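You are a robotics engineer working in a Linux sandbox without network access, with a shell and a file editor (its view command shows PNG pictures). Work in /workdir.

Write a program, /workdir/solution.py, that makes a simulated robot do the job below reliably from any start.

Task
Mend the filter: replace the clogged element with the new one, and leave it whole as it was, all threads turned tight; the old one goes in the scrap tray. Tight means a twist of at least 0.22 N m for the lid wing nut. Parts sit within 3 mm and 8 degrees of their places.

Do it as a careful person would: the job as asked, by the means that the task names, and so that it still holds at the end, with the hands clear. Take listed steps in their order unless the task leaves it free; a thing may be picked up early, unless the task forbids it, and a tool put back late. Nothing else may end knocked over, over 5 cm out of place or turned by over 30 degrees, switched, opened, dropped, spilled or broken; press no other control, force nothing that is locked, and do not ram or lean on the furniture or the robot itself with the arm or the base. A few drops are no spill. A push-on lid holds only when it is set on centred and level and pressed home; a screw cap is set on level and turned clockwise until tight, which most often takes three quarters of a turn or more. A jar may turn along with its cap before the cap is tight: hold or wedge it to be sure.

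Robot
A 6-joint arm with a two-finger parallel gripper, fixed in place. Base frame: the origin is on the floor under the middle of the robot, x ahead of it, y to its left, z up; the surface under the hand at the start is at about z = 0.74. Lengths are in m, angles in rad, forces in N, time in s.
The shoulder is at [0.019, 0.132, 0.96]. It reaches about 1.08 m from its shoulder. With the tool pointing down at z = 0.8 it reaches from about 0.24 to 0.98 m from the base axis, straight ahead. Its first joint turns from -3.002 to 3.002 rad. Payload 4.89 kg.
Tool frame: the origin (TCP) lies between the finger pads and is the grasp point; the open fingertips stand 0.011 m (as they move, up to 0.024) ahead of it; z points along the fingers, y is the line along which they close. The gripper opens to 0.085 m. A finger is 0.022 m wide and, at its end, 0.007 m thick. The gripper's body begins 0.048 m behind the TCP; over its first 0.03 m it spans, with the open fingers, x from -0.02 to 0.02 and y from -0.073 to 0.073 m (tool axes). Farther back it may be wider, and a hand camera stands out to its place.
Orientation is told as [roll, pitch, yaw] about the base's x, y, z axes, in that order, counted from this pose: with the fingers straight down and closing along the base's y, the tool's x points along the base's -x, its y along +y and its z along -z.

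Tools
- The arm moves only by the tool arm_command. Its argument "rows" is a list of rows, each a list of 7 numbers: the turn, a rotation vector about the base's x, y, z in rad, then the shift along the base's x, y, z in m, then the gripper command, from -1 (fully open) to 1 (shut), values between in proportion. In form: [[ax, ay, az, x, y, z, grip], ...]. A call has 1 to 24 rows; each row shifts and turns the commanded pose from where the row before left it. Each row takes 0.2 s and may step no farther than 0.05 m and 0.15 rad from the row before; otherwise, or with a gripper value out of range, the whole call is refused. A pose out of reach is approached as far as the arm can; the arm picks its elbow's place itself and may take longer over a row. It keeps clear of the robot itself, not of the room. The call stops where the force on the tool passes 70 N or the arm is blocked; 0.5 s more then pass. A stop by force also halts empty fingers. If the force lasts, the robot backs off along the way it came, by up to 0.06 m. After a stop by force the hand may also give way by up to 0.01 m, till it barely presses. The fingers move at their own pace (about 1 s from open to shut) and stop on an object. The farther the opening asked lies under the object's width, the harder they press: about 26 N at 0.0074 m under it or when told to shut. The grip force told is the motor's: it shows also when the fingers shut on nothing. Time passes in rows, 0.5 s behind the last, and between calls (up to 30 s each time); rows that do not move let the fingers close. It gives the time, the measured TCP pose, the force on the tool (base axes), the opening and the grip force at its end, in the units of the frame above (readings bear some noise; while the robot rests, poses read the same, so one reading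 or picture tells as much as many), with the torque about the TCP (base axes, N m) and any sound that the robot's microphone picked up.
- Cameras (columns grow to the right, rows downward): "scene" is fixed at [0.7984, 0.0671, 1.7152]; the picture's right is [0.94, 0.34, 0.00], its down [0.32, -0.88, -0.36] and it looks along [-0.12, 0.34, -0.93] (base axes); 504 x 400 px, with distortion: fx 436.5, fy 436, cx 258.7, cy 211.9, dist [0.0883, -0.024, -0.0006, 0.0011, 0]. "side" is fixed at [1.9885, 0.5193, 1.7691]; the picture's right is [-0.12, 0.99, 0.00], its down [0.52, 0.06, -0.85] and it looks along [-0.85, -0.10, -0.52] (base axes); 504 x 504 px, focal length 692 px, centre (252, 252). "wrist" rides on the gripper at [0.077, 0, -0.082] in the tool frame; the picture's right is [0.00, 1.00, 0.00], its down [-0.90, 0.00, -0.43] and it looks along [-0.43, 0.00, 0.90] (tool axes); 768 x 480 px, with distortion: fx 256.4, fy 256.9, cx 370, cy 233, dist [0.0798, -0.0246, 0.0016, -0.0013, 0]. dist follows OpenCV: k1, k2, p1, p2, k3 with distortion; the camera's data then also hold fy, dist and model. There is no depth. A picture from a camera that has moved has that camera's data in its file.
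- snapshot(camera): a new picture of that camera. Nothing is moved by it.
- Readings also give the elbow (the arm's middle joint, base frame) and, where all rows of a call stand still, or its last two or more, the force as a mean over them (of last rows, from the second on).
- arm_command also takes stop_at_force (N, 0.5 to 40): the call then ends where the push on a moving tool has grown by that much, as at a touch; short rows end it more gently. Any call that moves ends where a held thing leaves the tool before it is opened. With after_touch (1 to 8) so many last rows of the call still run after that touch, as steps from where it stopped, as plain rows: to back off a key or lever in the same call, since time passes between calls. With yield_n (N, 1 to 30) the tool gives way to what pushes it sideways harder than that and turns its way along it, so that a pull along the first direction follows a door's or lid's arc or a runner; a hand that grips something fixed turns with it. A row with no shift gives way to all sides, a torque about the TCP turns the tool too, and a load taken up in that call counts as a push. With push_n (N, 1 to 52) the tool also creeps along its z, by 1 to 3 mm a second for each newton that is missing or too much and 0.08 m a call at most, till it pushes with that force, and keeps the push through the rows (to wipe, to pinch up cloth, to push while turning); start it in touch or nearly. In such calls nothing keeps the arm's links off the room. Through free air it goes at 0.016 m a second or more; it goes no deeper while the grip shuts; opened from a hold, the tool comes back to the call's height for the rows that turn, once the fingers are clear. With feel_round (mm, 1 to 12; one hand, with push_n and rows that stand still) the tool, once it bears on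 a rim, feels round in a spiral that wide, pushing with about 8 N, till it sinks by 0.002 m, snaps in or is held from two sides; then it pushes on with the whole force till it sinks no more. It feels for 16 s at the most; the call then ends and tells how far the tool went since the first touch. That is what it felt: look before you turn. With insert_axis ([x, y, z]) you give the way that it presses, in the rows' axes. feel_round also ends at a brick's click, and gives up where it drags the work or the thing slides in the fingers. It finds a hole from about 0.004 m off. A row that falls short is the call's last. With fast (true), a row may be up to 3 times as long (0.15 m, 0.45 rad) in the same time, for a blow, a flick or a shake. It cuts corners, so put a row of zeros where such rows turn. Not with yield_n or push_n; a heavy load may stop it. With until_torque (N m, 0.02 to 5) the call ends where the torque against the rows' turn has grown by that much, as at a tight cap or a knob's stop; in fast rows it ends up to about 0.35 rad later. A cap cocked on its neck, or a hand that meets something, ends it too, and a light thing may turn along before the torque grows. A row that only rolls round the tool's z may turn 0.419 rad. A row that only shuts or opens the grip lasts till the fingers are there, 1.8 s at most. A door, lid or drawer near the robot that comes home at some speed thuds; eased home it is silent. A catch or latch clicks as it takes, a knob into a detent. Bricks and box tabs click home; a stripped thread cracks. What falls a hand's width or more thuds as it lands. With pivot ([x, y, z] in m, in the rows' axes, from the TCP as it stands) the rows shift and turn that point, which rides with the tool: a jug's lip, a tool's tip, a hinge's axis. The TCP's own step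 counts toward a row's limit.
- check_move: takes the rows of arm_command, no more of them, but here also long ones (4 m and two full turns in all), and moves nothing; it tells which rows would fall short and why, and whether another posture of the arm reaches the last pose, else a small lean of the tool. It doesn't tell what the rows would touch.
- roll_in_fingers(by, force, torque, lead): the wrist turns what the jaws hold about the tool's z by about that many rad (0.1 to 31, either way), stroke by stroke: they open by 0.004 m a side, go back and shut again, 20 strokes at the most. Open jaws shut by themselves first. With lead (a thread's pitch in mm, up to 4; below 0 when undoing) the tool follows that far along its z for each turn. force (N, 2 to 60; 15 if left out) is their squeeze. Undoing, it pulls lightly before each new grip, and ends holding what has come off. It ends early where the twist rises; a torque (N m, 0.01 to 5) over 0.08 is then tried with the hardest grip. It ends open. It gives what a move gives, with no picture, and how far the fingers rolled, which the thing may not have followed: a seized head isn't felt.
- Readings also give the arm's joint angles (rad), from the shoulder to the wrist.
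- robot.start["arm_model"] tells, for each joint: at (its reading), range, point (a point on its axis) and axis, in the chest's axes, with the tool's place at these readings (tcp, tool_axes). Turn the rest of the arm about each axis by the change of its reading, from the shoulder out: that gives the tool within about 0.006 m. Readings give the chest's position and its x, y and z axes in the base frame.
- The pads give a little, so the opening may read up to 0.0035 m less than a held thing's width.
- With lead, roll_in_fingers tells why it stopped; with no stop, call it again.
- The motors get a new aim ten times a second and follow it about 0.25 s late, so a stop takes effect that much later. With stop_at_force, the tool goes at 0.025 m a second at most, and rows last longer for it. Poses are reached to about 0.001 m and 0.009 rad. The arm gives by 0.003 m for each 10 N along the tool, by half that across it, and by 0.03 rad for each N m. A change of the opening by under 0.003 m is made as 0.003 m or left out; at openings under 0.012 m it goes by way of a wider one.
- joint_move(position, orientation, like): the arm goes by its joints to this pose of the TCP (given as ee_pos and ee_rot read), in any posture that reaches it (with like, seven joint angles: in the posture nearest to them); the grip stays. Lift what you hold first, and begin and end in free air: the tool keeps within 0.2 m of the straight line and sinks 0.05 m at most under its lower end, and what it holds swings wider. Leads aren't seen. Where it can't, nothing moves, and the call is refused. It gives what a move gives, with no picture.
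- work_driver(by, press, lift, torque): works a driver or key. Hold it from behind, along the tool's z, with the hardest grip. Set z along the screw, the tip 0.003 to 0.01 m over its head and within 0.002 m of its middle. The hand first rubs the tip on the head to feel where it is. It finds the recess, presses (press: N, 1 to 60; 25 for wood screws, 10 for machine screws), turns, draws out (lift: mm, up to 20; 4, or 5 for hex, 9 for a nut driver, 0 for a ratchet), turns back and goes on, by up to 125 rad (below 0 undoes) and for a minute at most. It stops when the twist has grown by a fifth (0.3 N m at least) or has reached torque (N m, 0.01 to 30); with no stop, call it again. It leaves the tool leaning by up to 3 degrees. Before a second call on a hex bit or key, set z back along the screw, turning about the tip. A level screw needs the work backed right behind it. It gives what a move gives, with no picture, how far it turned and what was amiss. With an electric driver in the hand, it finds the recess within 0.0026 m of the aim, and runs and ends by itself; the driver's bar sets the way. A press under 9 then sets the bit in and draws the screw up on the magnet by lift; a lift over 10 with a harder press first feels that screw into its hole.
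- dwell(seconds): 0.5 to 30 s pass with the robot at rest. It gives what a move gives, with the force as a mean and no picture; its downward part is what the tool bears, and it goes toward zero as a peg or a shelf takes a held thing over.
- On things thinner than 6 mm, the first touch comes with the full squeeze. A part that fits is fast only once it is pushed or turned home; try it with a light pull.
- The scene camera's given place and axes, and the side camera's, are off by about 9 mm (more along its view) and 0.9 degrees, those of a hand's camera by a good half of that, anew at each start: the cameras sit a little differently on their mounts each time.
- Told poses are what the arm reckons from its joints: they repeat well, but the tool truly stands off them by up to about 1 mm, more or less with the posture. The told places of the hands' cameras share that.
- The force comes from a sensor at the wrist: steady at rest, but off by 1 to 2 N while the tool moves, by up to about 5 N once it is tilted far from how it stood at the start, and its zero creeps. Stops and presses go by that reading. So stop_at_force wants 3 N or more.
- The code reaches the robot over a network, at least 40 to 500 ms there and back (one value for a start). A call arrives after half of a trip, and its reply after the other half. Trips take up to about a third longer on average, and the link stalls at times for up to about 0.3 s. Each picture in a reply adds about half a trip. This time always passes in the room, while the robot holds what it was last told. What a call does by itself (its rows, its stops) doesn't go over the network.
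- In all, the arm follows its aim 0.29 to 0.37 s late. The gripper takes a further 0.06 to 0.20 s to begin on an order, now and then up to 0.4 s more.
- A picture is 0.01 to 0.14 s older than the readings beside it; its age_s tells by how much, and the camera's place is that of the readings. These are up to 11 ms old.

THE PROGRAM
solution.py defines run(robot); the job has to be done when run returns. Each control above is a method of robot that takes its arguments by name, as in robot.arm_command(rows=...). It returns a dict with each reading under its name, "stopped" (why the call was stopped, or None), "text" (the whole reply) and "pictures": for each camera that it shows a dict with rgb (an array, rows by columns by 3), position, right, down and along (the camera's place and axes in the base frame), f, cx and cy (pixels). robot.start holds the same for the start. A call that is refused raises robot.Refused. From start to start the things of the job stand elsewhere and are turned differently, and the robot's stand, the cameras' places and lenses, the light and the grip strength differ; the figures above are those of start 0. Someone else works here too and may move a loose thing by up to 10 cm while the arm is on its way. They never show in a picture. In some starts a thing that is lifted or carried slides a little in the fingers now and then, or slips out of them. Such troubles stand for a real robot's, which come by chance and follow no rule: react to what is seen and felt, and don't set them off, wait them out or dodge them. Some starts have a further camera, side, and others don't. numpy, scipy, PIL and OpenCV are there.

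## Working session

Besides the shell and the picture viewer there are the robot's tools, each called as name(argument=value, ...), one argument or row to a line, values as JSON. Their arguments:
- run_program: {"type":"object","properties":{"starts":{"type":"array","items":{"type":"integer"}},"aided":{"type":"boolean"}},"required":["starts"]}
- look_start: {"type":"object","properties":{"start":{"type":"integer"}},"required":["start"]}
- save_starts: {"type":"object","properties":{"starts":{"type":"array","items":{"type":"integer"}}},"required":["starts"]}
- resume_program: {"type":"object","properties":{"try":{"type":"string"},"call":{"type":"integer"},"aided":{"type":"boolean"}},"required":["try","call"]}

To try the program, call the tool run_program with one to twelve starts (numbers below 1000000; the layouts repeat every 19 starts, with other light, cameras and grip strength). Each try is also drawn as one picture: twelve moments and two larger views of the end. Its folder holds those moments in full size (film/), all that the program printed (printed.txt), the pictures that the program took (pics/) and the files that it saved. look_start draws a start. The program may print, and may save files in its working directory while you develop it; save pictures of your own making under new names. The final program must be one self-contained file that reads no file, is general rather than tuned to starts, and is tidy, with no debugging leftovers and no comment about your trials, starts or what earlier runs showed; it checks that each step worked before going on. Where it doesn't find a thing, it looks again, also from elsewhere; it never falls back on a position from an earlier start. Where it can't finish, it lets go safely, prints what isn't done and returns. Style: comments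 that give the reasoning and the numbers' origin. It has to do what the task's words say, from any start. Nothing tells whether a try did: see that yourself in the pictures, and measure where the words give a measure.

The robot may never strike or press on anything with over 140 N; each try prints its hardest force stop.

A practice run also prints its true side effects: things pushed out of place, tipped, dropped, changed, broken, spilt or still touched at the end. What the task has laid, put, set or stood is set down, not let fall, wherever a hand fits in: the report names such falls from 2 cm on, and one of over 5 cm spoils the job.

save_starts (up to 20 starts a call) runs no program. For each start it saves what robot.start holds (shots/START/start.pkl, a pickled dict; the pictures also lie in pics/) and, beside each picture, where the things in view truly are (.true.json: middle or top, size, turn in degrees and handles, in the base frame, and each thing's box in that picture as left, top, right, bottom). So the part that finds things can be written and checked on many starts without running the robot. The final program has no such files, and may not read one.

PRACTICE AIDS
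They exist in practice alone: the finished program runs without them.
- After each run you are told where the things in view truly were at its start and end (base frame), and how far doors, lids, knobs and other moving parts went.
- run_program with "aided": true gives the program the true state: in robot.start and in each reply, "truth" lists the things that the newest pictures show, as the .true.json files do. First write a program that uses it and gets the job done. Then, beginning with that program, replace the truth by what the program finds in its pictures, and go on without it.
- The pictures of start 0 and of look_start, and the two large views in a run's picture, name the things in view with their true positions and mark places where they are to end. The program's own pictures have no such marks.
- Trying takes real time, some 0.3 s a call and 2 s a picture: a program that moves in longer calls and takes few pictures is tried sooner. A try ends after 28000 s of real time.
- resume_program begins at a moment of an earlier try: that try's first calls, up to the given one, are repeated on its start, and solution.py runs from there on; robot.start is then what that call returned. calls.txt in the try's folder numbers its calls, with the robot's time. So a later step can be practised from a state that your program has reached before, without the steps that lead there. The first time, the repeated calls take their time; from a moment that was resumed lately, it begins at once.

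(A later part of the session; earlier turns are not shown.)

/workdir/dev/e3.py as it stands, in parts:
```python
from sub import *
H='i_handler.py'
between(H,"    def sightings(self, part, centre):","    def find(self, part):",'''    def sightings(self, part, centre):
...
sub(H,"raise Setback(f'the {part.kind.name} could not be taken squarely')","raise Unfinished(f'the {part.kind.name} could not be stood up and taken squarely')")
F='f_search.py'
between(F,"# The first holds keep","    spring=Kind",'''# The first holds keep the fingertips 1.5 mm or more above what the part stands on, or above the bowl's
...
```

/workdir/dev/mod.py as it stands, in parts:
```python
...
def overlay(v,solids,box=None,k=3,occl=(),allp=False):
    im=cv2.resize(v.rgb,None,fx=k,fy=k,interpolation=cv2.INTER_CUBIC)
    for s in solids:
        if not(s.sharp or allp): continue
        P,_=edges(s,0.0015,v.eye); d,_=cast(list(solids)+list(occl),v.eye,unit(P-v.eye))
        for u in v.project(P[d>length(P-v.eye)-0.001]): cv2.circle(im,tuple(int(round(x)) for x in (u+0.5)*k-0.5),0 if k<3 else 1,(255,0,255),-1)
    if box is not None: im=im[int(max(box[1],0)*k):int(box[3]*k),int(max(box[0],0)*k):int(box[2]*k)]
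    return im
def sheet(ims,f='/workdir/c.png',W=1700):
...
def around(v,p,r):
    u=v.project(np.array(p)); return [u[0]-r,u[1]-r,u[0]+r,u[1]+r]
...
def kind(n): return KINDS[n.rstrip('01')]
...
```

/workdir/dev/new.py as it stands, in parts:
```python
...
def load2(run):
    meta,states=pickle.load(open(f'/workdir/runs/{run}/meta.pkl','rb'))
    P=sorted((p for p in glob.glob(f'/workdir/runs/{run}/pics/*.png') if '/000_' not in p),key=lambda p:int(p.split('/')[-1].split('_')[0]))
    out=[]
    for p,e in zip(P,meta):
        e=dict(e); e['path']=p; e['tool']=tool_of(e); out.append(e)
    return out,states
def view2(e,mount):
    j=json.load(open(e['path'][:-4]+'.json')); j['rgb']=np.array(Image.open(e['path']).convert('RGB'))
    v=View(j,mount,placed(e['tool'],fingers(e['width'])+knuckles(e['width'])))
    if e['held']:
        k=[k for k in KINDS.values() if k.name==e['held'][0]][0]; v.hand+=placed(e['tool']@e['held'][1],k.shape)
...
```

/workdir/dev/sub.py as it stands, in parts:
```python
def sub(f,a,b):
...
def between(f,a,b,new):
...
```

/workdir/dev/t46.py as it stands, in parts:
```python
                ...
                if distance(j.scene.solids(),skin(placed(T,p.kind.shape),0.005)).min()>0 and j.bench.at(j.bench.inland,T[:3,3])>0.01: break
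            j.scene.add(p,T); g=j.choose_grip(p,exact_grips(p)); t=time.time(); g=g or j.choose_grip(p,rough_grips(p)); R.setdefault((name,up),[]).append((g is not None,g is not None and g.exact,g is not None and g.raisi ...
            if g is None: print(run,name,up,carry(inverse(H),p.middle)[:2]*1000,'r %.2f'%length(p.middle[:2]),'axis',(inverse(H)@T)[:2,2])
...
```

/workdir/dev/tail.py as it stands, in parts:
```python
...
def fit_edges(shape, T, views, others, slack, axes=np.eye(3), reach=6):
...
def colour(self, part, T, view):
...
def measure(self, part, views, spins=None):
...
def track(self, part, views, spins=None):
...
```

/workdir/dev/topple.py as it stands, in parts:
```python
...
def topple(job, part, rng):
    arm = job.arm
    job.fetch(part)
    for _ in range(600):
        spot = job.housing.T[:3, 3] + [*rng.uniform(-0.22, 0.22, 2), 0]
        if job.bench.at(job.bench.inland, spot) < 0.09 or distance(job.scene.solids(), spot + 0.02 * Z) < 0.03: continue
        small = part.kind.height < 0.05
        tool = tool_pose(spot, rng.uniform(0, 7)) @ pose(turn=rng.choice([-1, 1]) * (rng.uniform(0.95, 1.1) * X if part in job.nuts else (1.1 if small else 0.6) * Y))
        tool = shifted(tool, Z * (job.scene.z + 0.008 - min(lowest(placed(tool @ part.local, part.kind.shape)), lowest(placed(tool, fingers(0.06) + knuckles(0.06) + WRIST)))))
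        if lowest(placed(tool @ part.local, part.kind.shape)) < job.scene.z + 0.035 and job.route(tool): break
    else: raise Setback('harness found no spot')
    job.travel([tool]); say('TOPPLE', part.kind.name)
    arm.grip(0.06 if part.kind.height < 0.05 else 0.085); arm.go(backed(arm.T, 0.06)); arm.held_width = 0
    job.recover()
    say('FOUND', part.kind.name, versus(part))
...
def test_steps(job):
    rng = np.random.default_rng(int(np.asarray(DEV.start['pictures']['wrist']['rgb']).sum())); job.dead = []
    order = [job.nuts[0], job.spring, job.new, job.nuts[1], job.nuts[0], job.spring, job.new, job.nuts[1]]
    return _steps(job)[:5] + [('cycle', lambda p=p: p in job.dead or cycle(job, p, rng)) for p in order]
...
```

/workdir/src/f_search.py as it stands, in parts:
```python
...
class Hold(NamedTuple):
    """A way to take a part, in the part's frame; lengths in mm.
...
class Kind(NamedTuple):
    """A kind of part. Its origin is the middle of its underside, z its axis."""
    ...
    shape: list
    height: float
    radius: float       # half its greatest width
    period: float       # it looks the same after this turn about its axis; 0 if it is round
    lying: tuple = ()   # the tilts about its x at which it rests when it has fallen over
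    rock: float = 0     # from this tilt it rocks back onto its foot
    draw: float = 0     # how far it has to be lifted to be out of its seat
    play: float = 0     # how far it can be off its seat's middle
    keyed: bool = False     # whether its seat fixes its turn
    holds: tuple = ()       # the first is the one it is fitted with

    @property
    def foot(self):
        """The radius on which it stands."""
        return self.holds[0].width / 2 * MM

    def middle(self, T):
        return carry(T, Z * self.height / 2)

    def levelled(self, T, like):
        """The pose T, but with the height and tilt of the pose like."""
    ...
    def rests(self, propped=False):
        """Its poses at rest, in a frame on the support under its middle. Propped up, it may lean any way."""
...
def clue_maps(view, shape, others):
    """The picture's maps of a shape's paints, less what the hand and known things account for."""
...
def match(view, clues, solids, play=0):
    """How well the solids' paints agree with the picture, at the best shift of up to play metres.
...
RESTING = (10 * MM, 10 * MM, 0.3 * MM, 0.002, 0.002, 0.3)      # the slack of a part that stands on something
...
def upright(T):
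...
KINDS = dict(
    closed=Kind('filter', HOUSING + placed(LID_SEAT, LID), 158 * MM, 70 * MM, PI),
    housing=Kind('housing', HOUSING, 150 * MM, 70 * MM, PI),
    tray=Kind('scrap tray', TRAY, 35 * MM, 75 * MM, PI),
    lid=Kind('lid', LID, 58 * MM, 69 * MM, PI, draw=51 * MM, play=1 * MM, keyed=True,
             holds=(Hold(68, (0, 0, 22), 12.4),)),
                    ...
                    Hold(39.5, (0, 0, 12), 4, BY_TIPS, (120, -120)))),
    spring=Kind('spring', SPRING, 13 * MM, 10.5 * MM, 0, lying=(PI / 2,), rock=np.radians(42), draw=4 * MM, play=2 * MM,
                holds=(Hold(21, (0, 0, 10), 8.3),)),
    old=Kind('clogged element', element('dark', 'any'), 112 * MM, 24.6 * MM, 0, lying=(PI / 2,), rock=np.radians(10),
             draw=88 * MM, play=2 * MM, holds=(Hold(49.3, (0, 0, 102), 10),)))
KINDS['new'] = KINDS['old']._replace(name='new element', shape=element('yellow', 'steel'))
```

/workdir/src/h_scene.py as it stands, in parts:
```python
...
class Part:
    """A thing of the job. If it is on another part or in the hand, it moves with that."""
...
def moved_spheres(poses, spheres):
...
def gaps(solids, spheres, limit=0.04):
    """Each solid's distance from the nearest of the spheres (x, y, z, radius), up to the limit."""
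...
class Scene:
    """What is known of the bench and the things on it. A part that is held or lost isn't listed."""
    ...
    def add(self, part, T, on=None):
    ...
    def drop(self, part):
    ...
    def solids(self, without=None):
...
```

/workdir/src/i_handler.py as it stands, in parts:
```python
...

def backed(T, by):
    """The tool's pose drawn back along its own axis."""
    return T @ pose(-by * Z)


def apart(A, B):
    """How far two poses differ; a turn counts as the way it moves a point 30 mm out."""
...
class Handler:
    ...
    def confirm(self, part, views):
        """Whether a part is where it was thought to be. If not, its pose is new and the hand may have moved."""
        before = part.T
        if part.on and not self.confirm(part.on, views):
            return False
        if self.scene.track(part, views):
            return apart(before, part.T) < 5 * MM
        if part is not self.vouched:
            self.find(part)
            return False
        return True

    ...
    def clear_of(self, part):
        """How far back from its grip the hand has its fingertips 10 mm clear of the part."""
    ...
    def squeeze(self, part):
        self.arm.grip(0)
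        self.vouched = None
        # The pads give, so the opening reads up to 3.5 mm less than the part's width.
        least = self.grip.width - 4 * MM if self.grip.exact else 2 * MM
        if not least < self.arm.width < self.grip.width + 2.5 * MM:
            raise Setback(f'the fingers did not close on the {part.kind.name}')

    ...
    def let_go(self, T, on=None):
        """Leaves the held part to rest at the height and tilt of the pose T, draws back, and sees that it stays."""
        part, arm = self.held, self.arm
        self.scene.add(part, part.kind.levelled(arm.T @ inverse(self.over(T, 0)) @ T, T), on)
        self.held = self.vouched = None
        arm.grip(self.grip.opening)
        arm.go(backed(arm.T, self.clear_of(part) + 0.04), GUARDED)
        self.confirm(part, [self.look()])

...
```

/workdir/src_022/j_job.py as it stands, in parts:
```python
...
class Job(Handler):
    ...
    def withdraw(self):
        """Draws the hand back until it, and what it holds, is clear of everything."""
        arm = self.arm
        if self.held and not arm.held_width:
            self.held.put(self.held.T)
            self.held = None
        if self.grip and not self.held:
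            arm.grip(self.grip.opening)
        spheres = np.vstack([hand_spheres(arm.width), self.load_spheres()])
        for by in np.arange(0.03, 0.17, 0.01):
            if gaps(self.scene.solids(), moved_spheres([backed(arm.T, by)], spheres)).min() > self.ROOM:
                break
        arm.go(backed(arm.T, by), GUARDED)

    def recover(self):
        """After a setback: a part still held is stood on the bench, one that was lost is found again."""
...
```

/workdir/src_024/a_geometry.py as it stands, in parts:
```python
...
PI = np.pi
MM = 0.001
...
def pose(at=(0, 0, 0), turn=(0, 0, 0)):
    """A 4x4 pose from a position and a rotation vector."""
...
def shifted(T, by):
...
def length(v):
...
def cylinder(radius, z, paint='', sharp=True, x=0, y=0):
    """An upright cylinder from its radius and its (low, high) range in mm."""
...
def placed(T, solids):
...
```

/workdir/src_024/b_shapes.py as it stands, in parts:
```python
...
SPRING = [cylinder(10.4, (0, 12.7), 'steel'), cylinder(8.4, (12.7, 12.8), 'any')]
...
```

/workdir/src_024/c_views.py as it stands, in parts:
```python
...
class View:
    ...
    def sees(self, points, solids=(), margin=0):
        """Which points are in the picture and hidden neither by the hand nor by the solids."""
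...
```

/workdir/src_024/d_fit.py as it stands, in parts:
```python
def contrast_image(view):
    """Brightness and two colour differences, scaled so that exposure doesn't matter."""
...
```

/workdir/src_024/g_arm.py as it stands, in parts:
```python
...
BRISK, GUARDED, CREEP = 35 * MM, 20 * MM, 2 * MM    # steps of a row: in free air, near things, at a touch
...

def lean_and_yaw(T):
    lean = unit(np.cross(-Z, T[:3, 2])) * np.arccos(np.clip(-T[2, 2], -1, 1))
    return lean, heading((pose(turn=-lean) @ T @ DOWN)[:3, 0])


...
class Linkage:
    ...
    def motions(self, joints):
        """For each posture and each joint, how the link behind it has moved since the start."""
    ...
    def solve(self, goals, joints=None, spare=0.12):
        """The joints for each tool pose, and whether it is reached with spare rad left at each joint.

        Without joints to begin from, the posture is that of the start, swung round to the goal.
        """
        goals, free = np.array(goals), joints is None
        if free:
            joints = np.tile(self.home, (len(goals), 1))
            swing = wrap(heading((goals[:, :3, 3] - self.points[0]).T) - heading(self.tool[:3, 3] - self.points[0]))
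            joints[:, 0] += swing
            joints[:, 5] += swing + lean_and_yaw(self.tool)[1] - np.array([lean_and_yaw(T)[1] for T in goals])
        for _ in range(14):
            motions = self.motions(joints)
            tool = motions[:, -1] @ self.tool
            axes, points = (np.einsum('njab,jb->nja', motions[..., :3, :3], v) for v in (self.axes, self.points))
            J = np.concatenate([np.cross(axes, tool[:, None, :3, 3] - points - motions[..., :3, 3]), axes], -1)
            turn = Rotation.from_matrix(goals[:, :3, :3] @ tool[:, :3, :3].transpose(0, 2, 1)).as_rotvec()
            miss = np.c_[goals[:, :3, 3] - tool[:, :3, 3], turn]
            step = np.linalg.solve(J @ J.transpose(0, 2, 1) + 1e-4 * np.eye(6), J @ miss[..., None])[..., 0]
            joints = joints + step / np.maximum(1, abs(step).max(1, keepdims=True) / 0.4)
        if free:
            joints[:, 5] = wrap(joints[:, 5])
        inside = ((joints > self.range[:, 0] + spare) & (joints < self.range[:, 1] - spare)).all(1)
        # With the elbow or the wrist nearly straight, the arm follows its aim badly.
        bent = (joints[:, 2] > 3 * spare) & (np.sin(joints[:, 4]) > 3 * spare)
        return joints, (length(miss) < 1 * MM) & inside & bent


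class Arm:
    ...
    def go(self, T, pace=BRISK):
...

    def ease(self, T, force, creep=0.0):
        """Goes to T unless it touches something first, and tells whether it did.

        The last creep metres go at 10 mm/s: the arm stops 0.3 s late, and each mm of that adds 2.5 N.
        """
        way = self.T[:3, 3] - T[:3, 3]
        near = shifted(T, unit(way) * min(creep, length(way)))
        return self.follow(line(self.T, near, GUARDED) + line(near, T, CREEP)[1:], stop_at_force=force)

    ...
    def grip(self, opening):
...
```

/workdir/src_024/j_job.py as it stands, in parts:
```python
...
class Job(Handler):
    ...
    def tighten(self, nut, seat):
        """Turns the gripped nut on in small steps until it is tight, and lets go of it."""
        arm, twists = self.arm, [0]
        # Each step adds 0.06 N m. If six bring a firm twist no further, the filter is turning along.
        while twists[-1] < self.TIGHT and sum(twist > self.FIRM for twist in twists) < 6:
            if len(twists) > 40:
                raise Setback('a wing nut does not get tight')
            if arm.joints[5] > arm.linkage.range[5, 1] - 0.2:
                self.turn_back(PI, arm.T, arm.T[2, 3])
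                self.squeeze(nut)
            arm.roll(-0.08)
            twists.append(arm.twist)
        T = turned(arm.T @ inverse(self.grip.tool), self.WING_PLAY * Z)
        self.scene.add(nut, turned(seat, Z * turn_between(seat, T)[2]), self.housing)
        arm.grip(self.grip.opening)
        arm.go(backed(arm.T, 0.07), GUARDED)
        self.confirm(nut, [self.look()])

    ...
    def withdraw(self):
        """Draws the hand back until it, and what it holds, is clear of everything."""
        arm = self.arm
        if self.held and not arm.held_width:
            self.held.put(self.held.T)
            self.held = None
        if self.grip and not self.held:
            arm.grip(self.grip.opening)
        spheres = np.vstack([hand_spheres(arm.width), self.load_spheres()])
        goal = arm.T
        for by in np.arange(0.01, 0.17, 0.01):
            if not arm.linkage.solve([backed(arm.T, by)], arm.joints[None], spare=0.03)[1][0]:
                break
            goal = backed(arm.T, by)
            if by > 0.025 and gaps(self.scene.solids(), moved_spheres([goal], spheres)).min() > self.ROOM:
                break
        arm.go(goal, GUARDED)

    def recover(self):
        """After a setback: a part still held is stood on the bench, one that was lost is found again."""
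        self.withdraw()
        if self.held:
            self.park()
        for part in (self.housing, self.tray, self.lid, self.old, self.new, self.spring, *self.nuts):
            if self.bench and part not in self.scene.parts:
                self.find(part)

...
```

```bash
cd /workdir/dev && cat > t57.py <<'E'
from new import *
D=[]
for run in ('025_start1014','025_start1016','025_start1015','025_start1017','025_start1013'):
    M,S=load2(run); k={0:0,1:0}
    for e in M:
        t=[t for t in e['truth'] if t['name']=='filter spring' and t['centre'][2]<0.755]
        if not t or e['held']: continue
        t=t[0]; lying=int(t['tilt']>30); c=np.array(t['centre'])
        if length(c-e['tool'][:3,3])>0.16 or k[lying]>=12: continue
        v=view2(e,S[0]['mount'])
        if not v.sees(c[None],(),20)[0]: continue
        k[lying]+=1; D.append((v,t,lying,c))
def tp(t,v,c,kind):
    if t['tilt']<30: return pose((*c[:2],.74))
    R=[shifted(r,(*c[:2],.74)) for r in kind.rests()[1:]]
    cl=clue_maps(v,kind.shape,[])[0]
    return max(R,key=lambda T:match(v,cl,placed(T,kind.shape),0.001)[0])
K=KINDS['spring']; P=[tp(t,v,c,K) for v,t,l,c in D]
models=dict(A=SPRING,
 B=[cylinder(10.4,(z,z+2.2),'steel') for z in (0,3.5,7,10.5)]+[cylinder(8.4,(12.7,12.8),'any'),cylinder(9.5,(0,12.7),'steel',False)],
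 C=[cylinder(10.4,(a,b),'steel') for a,b in ((0,4.2),(4.2,8.5),(8.5,12.7))]+[cylinder(8.4,(12.7,12.8),'any')],
 D=[cylinder(10.4,(a,b),'steel') for a,b in ((0,2.2),(2.2,10.5),(10.5,12.7))]+[cylinder(8.4,(12.7,12.8),'any')],
 E=SPRING+[cylinder(8.4,(-0.1,0),'any')])
for n,m in models.items():
    R={0:[],1:[]}
    for (v,t,l,c),T in zip(D,P):
        sc=Scene(); p=Part(K._replace(shape=m)); sc.add(p,shifted(T,(.001,-.001,0)))
        U,s=sc.measure(p,[v]); R[l].append((length((K.middle(U)-c)[:2])*1000,s))
    for l in R: a=np.array(R[l]); print(n,l,len(a),'err med %.1f p90 %.1f'%tuple(np.percentile(a[:,0],(50,90))),'s med %.2f fail %.2f'%(np.median(a[:,1]),(a[:,1]==0).mean()))
E
python t57.py
```

```text
A 0 20 err med 0.4 p90 0.7 s med 0.64 fail 0.00
A 1 57 err med 1.9 p90 3.2 s med 0.42 fail 0.09
B 0 20 err med 0.5 p90 0.9 s med 0.55 fail 0.00
B 1 57 err med 1.5 p90 4.7 s med 0.41 fail 0.16
C 0 20 err med 0.5 p90 0.9 s med 0.58 fail 0.00
C 1 57 err med 2.0 p90 4.1 s med 0.43 fail 0.09
D 0 20 err med 0.6 p90 0.9 s med 0.62 fail 0.00
D 1 57 err med 1.5 p90 2.9 s med 0.43 fail 0.11
E 0 20 err med 0.4 p90 0.7 s med 0.64 fail 0.00
E 1 57 err med 1.9 p90 3.4 s med 0.42 fail 0.09
```

```bash
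cd /workdir/dev && python - <<'E'
s=open('t57.py').read(); s=s[:s.index('models=dict')]
s+='''
import copy
for n in ('plain','blur1','blur1.5','blur2','slackturn'):
    R={0:[],1:[]}
    for (v,t,l,c),T in zip(D,P):
        v=copy.copy(v); v.contrast=contrast_image(v)
        if n.startswith('blur'):
            sg=float(n[4:])*MM*256/length(c-v.eye); v.contrast=cv2.GaussianBlur(v.contrast,(0,0),sg)*np.float32(max(1,sg))
        U=shifted(T,(.001,-.001,0))
        for _ in range(3): U,s=fit_edges(SPRING,U,[v],[],RESTING if n!='slackturn' else (.002,.002,.0003,.002,.002,.03)); U=K.levelled(U,T)
        R[l].append((length((K.middle(U)-c)[:2])*1000,s))
    for l in R: a=np.array(R[l]); print(n,l,len(a),'err med %.1f p90 %.1f'%tuple(np.percentile(a[:,0],(50,90))),'s med %.2f fail %.2f'%(np.median(a[:,1]),(a[:,1]<0.3).mean()))
ims=[]
for (v,t,l,c),T in list(zip(D,P))[::3]:
    if l:
        r=0.02*256/length(c-v.eye); ims.append(cv2.resize(overlay(v,placed(T,SPRING),around(v,c,r),k=5),(220,220)))
sheet(ims,'/tmp/a.png',1560)
'''
open('t58.py','w').write(s)
E
python t58.py
```

```text
plain 0 20 err med 0.4 p90 0.7 s med 0.63 fail 0.00
plain 1 57 err med 2.1 p90 3.5 s med 0.41 fail 0.12
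blur1 0 20 err med 0.5 p90 1.0 s med 0.50 fail 0.00
blur1 1 57 err med 2.2 p90 3.2 s med 0.35 fail 0.14
blur1.5 0 20 err med 2.1 p90 3.4 s med 0.31 fail 0.30
blur1.5 1 57 err med 2.1 p90 3.1 s med 0.38 fail 0.16
blur2 0 20 err med 2.7 p90 3.8 s med 0.30 fail 0.55
blur2 1 57 err med 2.3 p90 3.8 s med 0.36 fail 0.21
slackturn 0 20 err med 0.4 p90 0.7 s med 0.62 fail 0.00
slackturn 1 57 err med 1.5 p90 3.2 s med 0.39 fail 0.14
```

View /tmp/a.png

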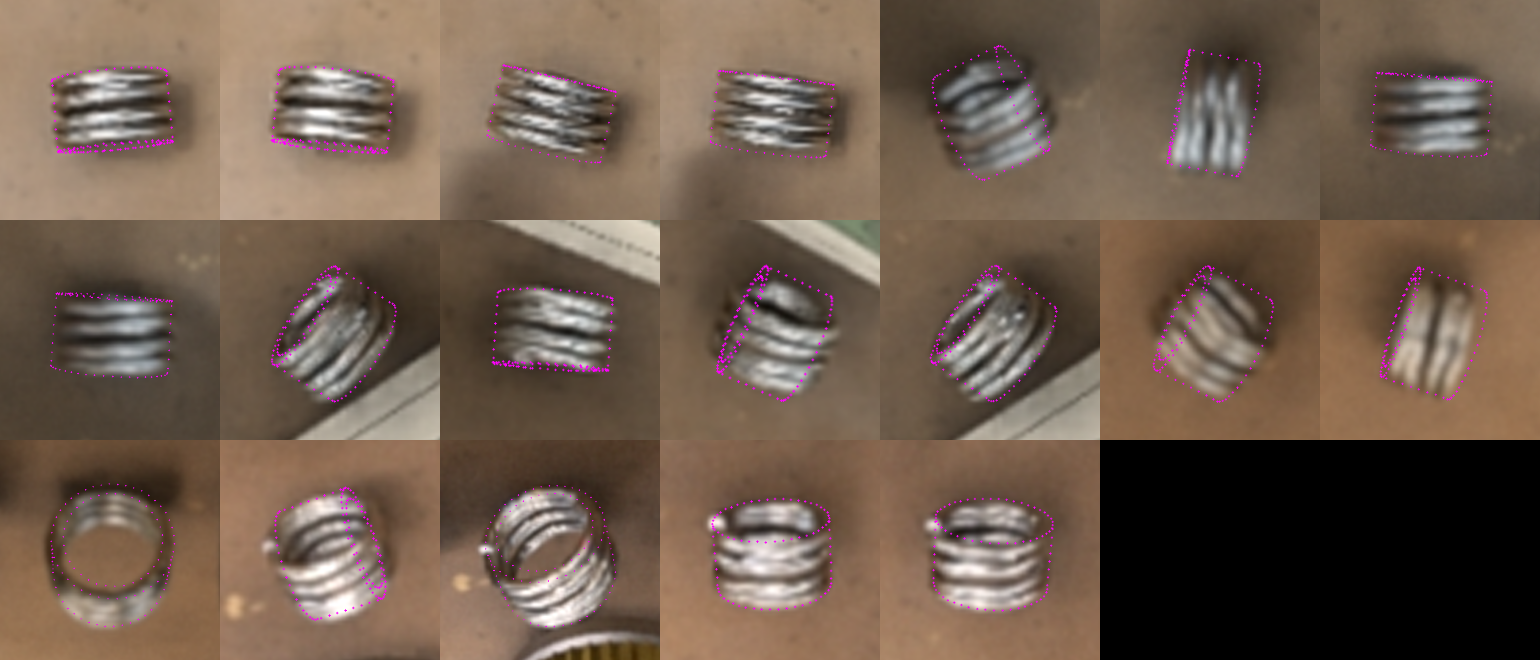

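```bash
cd /workdir && sed -n '/^359 /,/^372 /p' runs/025_start1015/log.txt | sed 's/  */ /g' | grep -v ' > ' | cut -c1-170 | head -30; sed -n '/^233 /,/^259 /p' runs/025_start1014/log.txt | sed 's/  */ /g' | grep -v '> \| d \[.*\] r [-0-9.]* ->' | cut -c1-170 | head -30;  sed -n '/^494 /,/^505 /p' runs/025_start1017/log.txt | sed 's/  */ /g' | grep -v ' > ' | cut -c1-170 | head -30
```

```text
359 812 . 3 d [-1.4 -1.3 0. ] r 0.20 -> [316. 324. 842.5] w 40.8 F [ 0.2 0.7 -1. ] Mz -0.01 q6 -1.54
360 812 track spring 1 pic 84 s 0.44 c 0.70 moved [ 0.1 -0.1 -0. ] 0.3 err [-0. -1. 0.4] yaw 0.0 tilt 90
361 816 . 5 d [ 0.1 0. -50.7] r 0.01 {'stop_at_force': 5} -> [316.2 324. 791.8] w 40.8 F [-0.3 0.1 0.2] Mz -0.01 q6 -1.55
362 816 track spring 1 pic 85 s 0.40 c 0.68 moved [-2.7 -0.3 -0. ] -2.0 err [-2.6 -1.1 0.4] yaw 0.0 tilt 90
362 816 track spring 2 pic 85 s 0.35 c 0.54 moved [ 1.3 -0.5 0. ] 17.1 err [-2.8 -2.9 0.4] yaw 0.0 tilt 90
362 816 grip raising width 21 opening 41 lean 0 cpu 0.0
363 819 . 3 d [ 0. 0. 50.] r 0.00 -> [316.3 324.1 841.4] w 40.8 F [-0.2 0. -1.1] Mz -0.01 q6 -1.55
364 820 . 3 d [-3.5 -2.5 0. ] r 0.26 -> [312.6 321.7 841.9] w 40.8 F [ 0.2 -0.4 -0.6] Mz -0.01 q6 -1.81
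365 820 track spring 1 pic 86 s 0.35 c 0.67 moved [ 0.4 0.5 -0. ] 0.5 err [-2.5 -2.4 0.4] yaw 0.0 tilt 90
366 824 . 5 d [ 0.4 0.3 -50.1] r 0.01 {'stop_at_force': 5} -> [312.5 321.8 791.3] w 40.8 F [0.4 0.3 0.3] Mz -0.02 q6 -1.82
367 824 track spring 1 pic 87 s 0.33 c 0.59 moved [ 1.7 -1.6 0. ] 1.9 err [-0.9 -4.1 0.4] yaw 0.0 tilt 90
367 824 track spring 2 pic 87 s 0.30 c 0.65 moved [-0.7 0.8 -0. ] -6.2 err [-1.1 -2.8 0.4] yaw 0.0 tilt 90
368 828 . 6 d [ 2. -0. -25.8] r -0.08 {'stop_at_force': 4} -> [314.9 322. 765.9] w 40.8 F [ 0.1 -0.2 -0.2] Mz -0.01 q6 -1.75
369 828 colour at grip 0.69
370 830 . 1 d [0. 0. 0.] r 0.00 -> [314.9 322. 766. ] w 24.8 F [ 0. -0.3 0.2] Mz 0.00 q6 -1.75
370 830 !! Setback the fingers did not close on the spring
371 832 . 1 d [0. 0. 0.] r 0.00 -> [314.9 322. 766. ] w 41.2 F [ 0. -0.2 -0.1] Mz 0.00 q6 -1.75
372 834 . 3 d [ 0.1 -0. 30. ] r 0.00 -> [314.9 322.1 795.8] w 41.2 F [ 0.5 0.5 -1.5] Mz -0.04 q6 -1.75
233 432 track spring 2 pic 39 s 0.45 c 0.59 moved [-0.4 -0.3 -0. ] -7.7 err [ 0.3 -0.5 0.4] yaw 0.0 tilt 90
233 432 FOUND spring err [ 0.3 -0.5 0.4] yaw 0.0 tilt 90
233 432 grip raising width 21 opening 41 lean 28 cpu 0.0
236 438 track spring 1 pic 40 s 0.51 c 0.61 moved [ 1.1 -0.9 -0. ] 16.1 err [-0.4 -2. 0.4] yaw 0.0 tilt 90
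236 438 grip raising width 21 opening 41 lean 28 cpu 0.0
238 440 track spring 1 pic 41 s 0.48 c 0.62 moved [ 0.7 -0.5 -0. ] 2.2 err [ 0.1 -2.6 0.4] yaw 0.0 tilt 90
240 443 track spring 1 pic 42 s 0.40 c 0.60 moved [-3.5 0.2 -0. ] -7.8 err [-2.6 -2. 0.4] yaw 0.0 tilt 90
240 443 grip raising width 21 opening 41 lean 28 cpu 0.0
243 446 track spring 1 pic 43 s 0.49 c 0.59 moved [ 1.9 1.4 -0. ] -7.5 err [ 0.1 -0.4 0.4] yaw 0.0 tilt 90
243 446 grip raising width 21 opening 41 lean 28 cpu 0.0
245 448 track spring 1 pic 44 s 0.50 c 0.61 moved [ 1.1 -1. -0. ] 11.0 err [-0. -1.8 0.4] yaw 0.0 tilt 90
245 448 grip raising width 21 opening 41 lean 28 cpu 0.0
247 449 track spring 1 pic 45 s 0.46 c 0.58 moved [ 0.7 -0.4 -0. ] 4.2 err [ 0.3 -2.4 0.4] yaw 0.0 tilt 90
249 453 track spring 1 pic 46 s 0.41 c 0.61 moved [-2.7 -0.2 -0. ] -4.9 err [-1.9 -2.4 0.4] yaw 0.0 tilt 90
249 453 grip raising width 21 opening 41 lean 28 cpu 0.0
252 455 track spring 1 pic 47 s 0.52 c 0.61 moved [ 1.5 1.4 -0. ] -6.4 err [ 0.2 -0.7 0.4] yaw 0.0 tilt 90
252 455 grip raising width 21 opening 41 lean 28 cpu 0.0
254 457 track spring 1 pic 48 s 0.45 c 0.62 moved [ 0.3 -1. -0. ] 5.1 err [ 0. -2. 0.4] yaw 0.0 tilt 90
256 460 track spring 1 pic 49 s 0.38 c 0.65 moved [-1. 1.1 -0. ] -9.2 err [-0. -0.5 0.4] yaw 0.0 tilt 90
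256 460 grip raising width 21 opening 41 lean 28 cpu 0.0
259 463 track spring 1 pic 50 s 0.50 c 0.57 moved [ 1.3 -0.7 -0. ] 10.7 err [ 0.1 -1.6 0.4] yaw 0.0 tilt 90
494 906 track wing nut 2 pic 122 s 0.38 c 0.76 moved [-0. 0. 0.1] -0.5 
494 906 FOUND wing nut 
494 906 grip NONE cpu 0.1
494 906 grip ROUGH width 41 opening 61 lean 29 cpu 2.1
495 910 . 2 d [ 0. 0. 20.] r 0.00 -> [554.3 218. 887.4] w 60.8 F [-1. -0.1 -0.2] Mz 0.01 q6 1.00
496 914 . 17 d [ 17.5 -12. 0. ] r 1.56 -> [571.9 206.4 887.3] w 60.8 F [-1.8 -0.5 1.1] Mz -0.06 q6 -0.73
497 915 . 3 d [ 0. 0. -59.9] r 0.00 -> [571.9 206.5 827.2] w 60.8 F [-1.4 0. 1.8] Mz -0.06 q6 -0.73
498 915 track wing nut 1 pic 123 s 0.44 c 0.66 moved [ 0.2 0.1 -0. ] -0.3 
499 919 . 5 d [ 17.2 16.7 -43.7] r 0.00 {'stop_at_force': 5} -> [588.4 223.6 783.5] w 60.8 F [-1.5 -0.4 1.6] Mz -0.05 q6 -0.70
500 919 track wing nut 1 pic 124 s 0.57 c 0.55 moved [ 0. 0.4 -0. ] 7.4 
500 919 track wing nut 2 pic 124 s 0.47 c 0.64 moved [ 0.1 -0.1 -0.1] -1.5 
501 921 . 7 d [ 8.1 7.5 -18.9] r 0.10 {'stop_at_force': 4} -> [596.5 231.2 764.3] w 60.8 F [-1.2 -0.7 1.1] Mz -0.03 q6 -0.80
502 921 colour at grip 0.58
503 924 . 1 d [0. 0. 0.] r 0.00 -> [595.4 229.6 768.6] w 34.6 F [-6.5 -5.5 9.3] Mz 0.21 q6 -0.81
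504 925 . 4 d [-12.1 -14.9 35.1] r 0.00 -> [588.2 219.3 790.5] w 14.0 F [-0.9 -0.4 0.9] Mz -0.01 q6 -0.83 stopped in row 3: the held thing left the tool; the commanded po
504 925 !! Setback a part slipped out of the fingers
505 926 . 1 d [0. 0. 0.] r 0.00 -> [588.4 219.4 790.7] w 60.8 F [-0.7 -0.2 1. ] Mz -0.02 q6 -0.83
```

```bash
cd /workdir/dev && cat > e4.py <<'E'
from sub import *
G='g_arm.py'; H='i_handler.py'; F='f_search.py'; J='j_job.py'
sub(H,'''def backed(T, by):
    """The tool's pose drawn back along its own axis."""
    return T @ pose(-by * Z)


''','')
sub(G,'''def lean_and_yaw(T):''','''def backed(T, by):
    """The tool's pose drawn back along its own axis."""
    return T @ pose(-by * Z)


def lean_and_yaw(T):''')
sub(G,'''            J = np.concatenate([np.cross(axes, tool[:, None, :3, 3] - points - motions[..., :3, 3]), axes], -1)
''','''            points += motions[..., :3, 3]
            J = np.concatenate([np.cross(axes, tool[:, None, :3, 3] - points), axes], -1)
''')
sub(G,'''        return joints, (length(miss) < 1 * MM) & inside & bent
''','''        # Below the shoulder, the wrist meets the robot's stand up to 0.27 m from the base's axis.
        outside = np.maximum(points[:, 3:5, 2] - self.points[1, 2] + 0.02, length(points[:, 3:5, :2]) - 0.27)
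        return joints, (length(miss) < 1 * MM) & inside & bent & (outside.min(1) > spare / 4)
''')
sub(G,'''    def ease(self, T, force''','''    def retreat(self, by):
        """Draws back along the tool's axis by so much, or as far as the arm can."""
        poses = [backed(self.T, way) for way in np.linspace(0, by, 9)]
        _, fine = self.linkage.solve(poses[1:], np.tile(self.joints, (8, 1)), spare=0.08)
        self.go(poses[np.cumprod(fine).sum()], GUARDED)

    def ease(self, T, force''')
sub(H,"        arm.go(backed(arm.T, self.clear_of(part) + 0.04), GUARDED)\n","        arm.retreat(self.clear_of(part) + 0.04)\n")
sub(J,"        arm.go(backed(arm.T, 0.07), GUARDED)\n","        arm.retreat(0.07)\n")
between(J,"        goal = arm.T\n        for by in","    def recover",'''        for by in np.arange(0.03, 0.17, 0.01):
            if gaps(self.scene.solids(), moved_spheres([backed(arm.T, by)], spheres)).min() > self.ROOM:
                break
        arm.retreat(by)

''')
sub(F,"    keyed: bool = False     # whether its seat fixes its turn\n","    keyed: bool = False     # whether its seat fixes its turn\n    faint: bool = False     # whether, when it lies, its outline is too faint to be followed in one picture\n")
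between(F,"    spring=Kind","    old=Kind",'''    spring=Kind('spring', SPRING, 13 * MM, 10.5 * MM, 0, lying=(PI / 2,), rock=np.radians(42),
                draw=4 * MM, play=2 * MM, faint=True,
                holds=(Hold(21, (0, 0, 10), 8.3, pitches=(0, 15, -15, 30, -30, 62, 90)),)),
''')
sub(H,'''        if self.scene.track(part, views):
            return apart''','''        if part.kind.faint and not upright(before) and self.scene.colour(part, before, views[-1]) > 0.4:
            return True
        if self.scene.track(part, views):
            return apart''')
sub(H,'''        if not least < self.arm.width < self.grip.width + 2.5 * MM:
            raise Setback''','''        if not least < self.arm.width < self.grip.width + (2.5 if self.grip.working else 5) * MM:
            if not part.on:
                self.scene.drop(part)       # it isn't as it was thought to be, and has to be found afresh
            raise Setback''')
E
python e4.py; cd ..; python - <<'E'
s=open('dev/topple.py').read()
s=s.replace("arm.go(backed(arm.T, 0.06));","arm.retreat(0.06);").replace("order = [job.nuts[0], job.spring, job.new, job.nuts[1], job.nuts[0], job.spring, job.new, job.nuts[1]]","order = [job.spring, job.nuts[0], job.spring, job.nuts[1], job.spring, job.new, job.nuts[0], job.nuts[1]]")
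s=s.replace("rng.uniform(0.95, 1.1) * X","rng.uniform(1.0, 1.2) * X")
open('dev/topple.py','w').write(s)
E
./build.sh dev/tail.py dev/topple.py; cd dev; python t54.py; sed -i 's/rough_grips(p)/rough_grips(p,0)/' t46.py
```

```text
1891 solution.py
025_start1013 [0.4  1.15 2.53 4.6  2.24 0.05] [False]
   ends [[0.364, 0.277, 1.134], [0.228, 0.078, 0.798], [0.179, 0.195, 0.798], [0.235, 0.219, 0.878], [0.317, 0.186, 0.831]]
   radial [np.float64(0.127), np.float64(0.242), np.float64(0.241), np.float64(0.265), np.float64(0.321)]
025_start1017 [-0.13  1.08  2.62  4.57  0.77  0.26] [False]
   ends [[0.45, 0.088, 1.16], [0.226, -0.015, 0.827], [0.243, 0.111, 0.827], [0.307, 0.103, 0.904], [0.369, 0.167, 0.859]]
   radial [np.float64(0.157), np.float64(0.227), np.float64(0.227), np.float64(0.267), np.float64(0.324)]
025_start1015 [0.73 0.97 2.52 4.5  2.11 0.42] [False]
   ends [[0.23, 0.336, 1.2], [0.217, 0.149, 0.832], [0.132, 0.244, 0.832], [0.172, 0.28, 0.917], [0.261, 0.29, 0.871]]
   radial [np.float64(0.108), np.float64(0.263), np.float64(0.261), np.float64(0.278), np.float64(0.328)]
025_start1016 [ 0.25  1.51 -0.    0.45  1.67  0.31] [False]
   ends [[0.437, 0.239, 0.987], [0.848, 0.209, 1.013], [0.817, 0.332, 1.013], [0.865, 0.344, 0.926], [0.783, 0.313, 0.877]]
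   radial [np.float64(0.136), np.float64(0.482), np.float64(0.873), np.float64(0.882), np.float64(0.843)]
0.24 0 [-0.84 -0.83  2.95  2.12  1.57 -0.84] [False] [np.float64(0.183), np.float64(0.052), np.float64(0.079), np.float64(0.189), np.float64(0.24)] [ 0.08 -0.01  1.04]
0.24 0.5 [-0.13 -0.7   2.94  2.24  1.57 -0.13] [False] [np.float64(0.146), np.float64(0.018), np.float64(0.095), np.float64(0.17), np.float64(0.24)] [0.09 0.   1.04]
0.24 1 [ 0.56 -0.45  2.9   2.44  1.57  0.56] [False] [np.float64(0.106), np.float64(0.025), np.float64(0.117), np.float64(0.156), np.float64(0.24)] [0.11 0.04 1.04]
0.3 0 [-0.59 -0.28  2.84  2.55  1.57 -0.59] [False] [np.float64(0.172), np.float64(0.042), np.float64(0.154), np.float64(0.224), np.float64(0.3)] [ 0.15 -0.05  1.04]
0.3 0.5 [ 0.05 -0.24  2.81  2.58  1.57  0.05] [False] [np.float64(0.135), np.float64(0.005), np.float64(0.17), np.float64(0.215), np.float64(0.3)] [0.17 0.01 1.04]
0.3 1 [ 0.67 -0.14  2.76  2.61  1.57  0.67] [False] [np.float64(0.101), np.float64(0.03), np.float64(0.184), np.float64(0.208), np.float64(0.3)] [0.16 0.09 1.04]
```

run_program(
  starts=[1012,1013,1014,1015,1016,1017],
  aided=true,
)

```text
start 1012: the program ran to its end; ended at 1158 s after 582 calls; force stops 0; side effects: none; picture: runs/026_start1012/film.png
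truly, at the start (base frame, m): new element middle [0.815, 0.541, 0.796], turned 50.0 degrees; filter lid middle [0.659, 0.362, 0.869], turned 45.0 degrees; lid wing nut middle [0.618, 0.321, 0.886], turned 45.0 degrees; lid wing nut middle [0.7, 0.403, 0.886], turned 45.0 degrees; scrap top [0.645, 0.15, 0.744], turned 45.0 degrees; scrap tray middle [0.645, 0.15, 0.757], turned 45.0 degrees
truly, at the end (base frame, m): new element middle [0.76, 0.462, 0.796], turned -65.0 degrees; filter spring middle [0.499, 0.222, 0.746], turned 83.0 degrees; filter lid middle [0.798, 0.302, 0.769], turned 22.0 degrees; lid wing nut middle [0.539, 0.283, 0.75], turned -113.0 degrees; lid wing nut middle [0.864, 0.582, 0.747], turned -162.0 degrees; clogged element middle [0.659, 0.362, 0.808], turned 45.0 degrees; scrap top [0.645, 0.15, 0.744], turned 45.0 degrees; return filter leaflet middle [0.505, 0.474, 0.873], turned 46.0 degrees; filter housing middle [0.657, 0.364, 0.815], turned 45.0 degrees; scrap tray middle [0.645, 0.15, 0.757], turned 45.0 degrees
The filter is mended.

start 1013: the program ran to its end; ended at 611 s after 275 calls; force stops 0; side effects: rf lid is still touched; picture: runs/026_start1013/film.png
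truly, at the start (base frame, m): new element middle [0.691, 0.247, 0.796], turned 44.0 degrees; filter lid middle [0.588, 0.291, 0.869], turned 45.0 degrees; lid wing nut middle [0.547, 0.25, 0.886], turned 45.0 degrees; lid wing nut middle [0.629, 0.332, 0.886], turned 45.0 degrees; scrap top [0.574, 0.079, 0.744], turned 45.0 degrees; filter housing middle [0.586, 0.293, 0.815], turned 45.0 degrees; scrap tray middle [0.574, 0.079, 0.757], turned 45.0 degrees; return filter leaflet middle [0.509, 0.489, 0.873], turned 51.0 degrees
truly, at the end (base frame, m): new element middle [0.691, 0.247, 0.796], turned 44.0 degrees; filter lid middle [0.791, 0.351, 0.769], turned 45.0 degrees; lid wing nut middle [0.488, 0.191, 0.75], turned 7.0 degrees; lid wing nut middle [0.658, 0.415, 0.747], turned 71.0 degrees; clogged element middle [0.588, 0.291, 0.808], turned 45.0 degrees; scrap top [0.574, 0.079, 0.744], turned 45.0 degrees; filter housing middle [0.586, 0.294, 0.815], turned 45.0 degrees; return filter leaflet middle [0.509, 0.489, 0.873], turned 51.0 degrees; pump gasket middle [0.903, 0.653, 0.768], turned 45.0 degrees; scrap tray middle [0.574, 0.079, 0.757], turned 45.0 degrees; pump gasket middle [0.841, 0.715, 0.768], turned 45.0 degrees; pump parts board middle [0.81, 0.746, 0.753], turned 45.0 degrees; gear housing middle [0.779, 0.777, 0.767], turned 45.0 degrees; pump cover middle [0.716, 0.839, 0.765], turned 45.0 degrees
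The filter is mended.
The hand could not be cleared: there is no clear way for the arm.

start 1014: the program ran to its end; ended at 1948 s after 1076 calls; force stops 1, the hardest at 70 N; side effects: none; picture: runs/026_start1014/film.png
truly, at the start (base frame, m): new element middle [0.621, 0.489, 0.796], turned -14.0 degrees; filter lid middle [0.518, 0.362, 0.869], turned 45.0 degrees; lid wing nut middle [0.477, 0.321, 0.886], turned 45.0 degrees; lid wing nut middle [0.559, 0.403, 0.886], turned 45.0 degrees; scrap top [0.503, 0.15, 0.744], turned 45.0 degrees; filter housing middle [0.515, 0.364, 0.815], turned 45.0 degrees; scrap tray middle [0.503, 0.15, 0.757], turned 45.0 degrees; return filter leaflet middle [0.298, 0.544, 0.873], turned 29.0 degrees
truly, at the end (base frame, m): new element middle [0.338, 0.362, 0.796], turned 33.0 degrees; filter spring middle [0.429, 0.294, 0.75], turned -107.0 degrees; filter lid middle [0.718, 0.422, 0.769], turned 22.0 degrees; lid wing nut middle [0.638, 0.242, 0.75], turned -158.0 degrees; lid wing nut middle [0.697, 0.302, 0.75], turned 22.0 degrees; clogged element middle [0.518, 0.362, 0.808], turned 45.0 degrees; scrap top [0.503, 0.15, 0.744], turned 45.0 degrees; filter housing middle [0.516, 0.364, 0.815], turned 45.0 degrees; scrap tray middle [0.503, 0.15, 0.757], turned 45.0 degrees
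The filter is mended.

start 1015: the program ran to its end; ended at 1634 s after 717 calls; force stops 0; side effects: none; picture: runs/026_start1015/film.png
truly, at the start (base frame, m): new element middle [0.751, 0.396, 0.796], turned 137.0 degrees; filter lid middle [0.518, 0.362, 0.869], turned 45.0 degrees; lid wing nut middle [0.477, 0.321, 0.886], turned 45.0 degrees; lid wing nut middle [0.559, 0.403, 0.886], turned 45.0 degrees; scrap top [0.503, 0.15, 0.744], turned 45.0 degrees; scrap tray middle [0.503, 0.15, 0.757], turned 45.0 degrees; filter housing middle [0.515, 0.364, 0.815], turned 45.0 degrees
truly, at the end (base frame, m): new element middle [0.398, 0.223, 0.796], turned 56.0 degrees; filter spring middle [0.659, 0.402, 0.746], turned -8.0 degrees; filter lid middle [0.658, 0.302, 0.769], turned 22.0 degrees; lid wing nut middle [0.698, 0.542, 0.75], turned 179.0 degrees; lid wing nut middle [0.618, 0.223, 0.75], turned 68.0 degrees; clogged element middle [0.518, 0.362, 0.808], turned 45.0 degrees; scrap top [0.503, 0.15, 0.744], turned 45.0 degrees; pump gasket middle [0.832, 0.723, 0.768], turned 45.0 degrees; filter housing middle [0.515, 0.364, 0.815], turned 45.0 degrees; pump gasket middle [0.77, 0.786, 0.768], turned 45.0 degrees; pump parts board middle [0.739, 0.817, 0.753], turned 45.0 degrees; gear housing middle [0.708, 0.848, 0.767], turned 45.0 degrees; return filter leaflet middle [0.342, 0.548, 0.873], turned 42.0 degrees
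The filter is mended.

start 1016: the program ran to its end; ended at 926 s after 451 calls; force stops 0; side effects: none; picture: runs/026_start1016/film.png
truly, at the start (base frame, m): new element middle [0.606, 0.436, 0.796], turned -157.0 degrees; filter lid middle [0.482, 0.327, 0.869], turned 45.0 degrees; lid wing nut middle [0.441, 0.286, 0.886], turned 45.0 degrees; lid wing nut middle [0.523, 0.368, 0.886], turned 45.0 degrees; scrap top [0.468, 0.115, 0.744], turned 45.0 degrees; scrap tray middle [0.468, 0.115, 0.757], turned 45.0 degrees; filter housing middle [0.48, 0.329, 0.815], turned 45.0 degrees
truly, at the end (base frame, m): new element middle [0.606, 0.436, 0.796], turned -157.0 degrees; filter spring middle [0.283, 0.268, 0.746], turned -115.0 degrees; filter lid middle [0.611, 0.258, 0.768], turned 41.0 degrees; lid wing nut middle [0.573, 0.335, 0.751], turned 161.0 degrees; lid wing nut middle [0.362, 0.187, 0.75], turned 0.0 degrees; clogged element middle [0.482, 0.326, 0.808], turned 45.0 degrees; scrap top [0.468, 0.115, 0.744], turned 45.0 degrees; filter housing middle [0.48, 0.329, 0.815], turned 45.0 degrees; scrap tray middle [0.468, 0.115, 0.757], turned 45.0 degrees; pump gasket middle [0.797, 0.688, 0.768], turned 45.0 degrees; return filter leaflet middle [0.269, 0.574, 0.873], turned 26.0 degrees; pump gasket middle [0.735, 0.75, 0.768], turned 45.0 degrees; pump parts board middle [0.703, 0.781, 0.753], turned 45.0 degrees
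The filter is mended.
The hand could not be cleared: there is no clear way for the arm.

start 1017: the program ran to its end; ended at 881 s after 494 calls; force stops 0; side effects: none; picture: runs/026_start1017/film.png
truly, at the start (base frame, m): new element middle [0.822, 0.444, 0.796], turned -141.0 degrees; filter lid middle [0.659, 0.291, 0.869], turned 45.0 degrees; lid wing nut middle [0.618, 0.25, 0.886], turned 45.0 degrees; lid wing nut middle [0.7, 0.332, 0.886], turned 45.0 degrees; scrap top [0.645, 0.079, 0.744], turned 45.0 degrees; scrap tray middle [0.645, 0.079, 0.757], turned 45.0 degrees; filter housing middle [0.657, 0.294, 0.815], turned 45.0 degrees
truly, at the end (base frame, m): new element middle [0.78, 0.371, 0.796], turned -34.0 degrees; filter spring middle [0.479, 0.211, 0.746], turned 11.0 degrees; filter lid middle [0.8, 0.231, 0.769], turned 22.0 degrees; lid wing nut middle [0.543, 0.289, 0.747], turned 27.0 degrees; lid wing nut middle [0.719, 0.411, 0.75], turned -45.0 degrees; clogged element middle [0.659, 0.291, 0.808], turned 45.0 degrees; scrap top [0.645, 0.079, 0.744], turned 45.0 degrees; filter housing middle [0.657, 0.294, 0.815], turned 45.0 degrees; return filter leaflet middle [0.427, 0.485, 0.873], turned 48.0 degrees; scrap tray middle [0.645, 0.079, 0.757], turned 45.0 degrees; pump gasket middle [0.974, 0.653, 0.768], turned 45.0 degrees
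The filter is mended.
```

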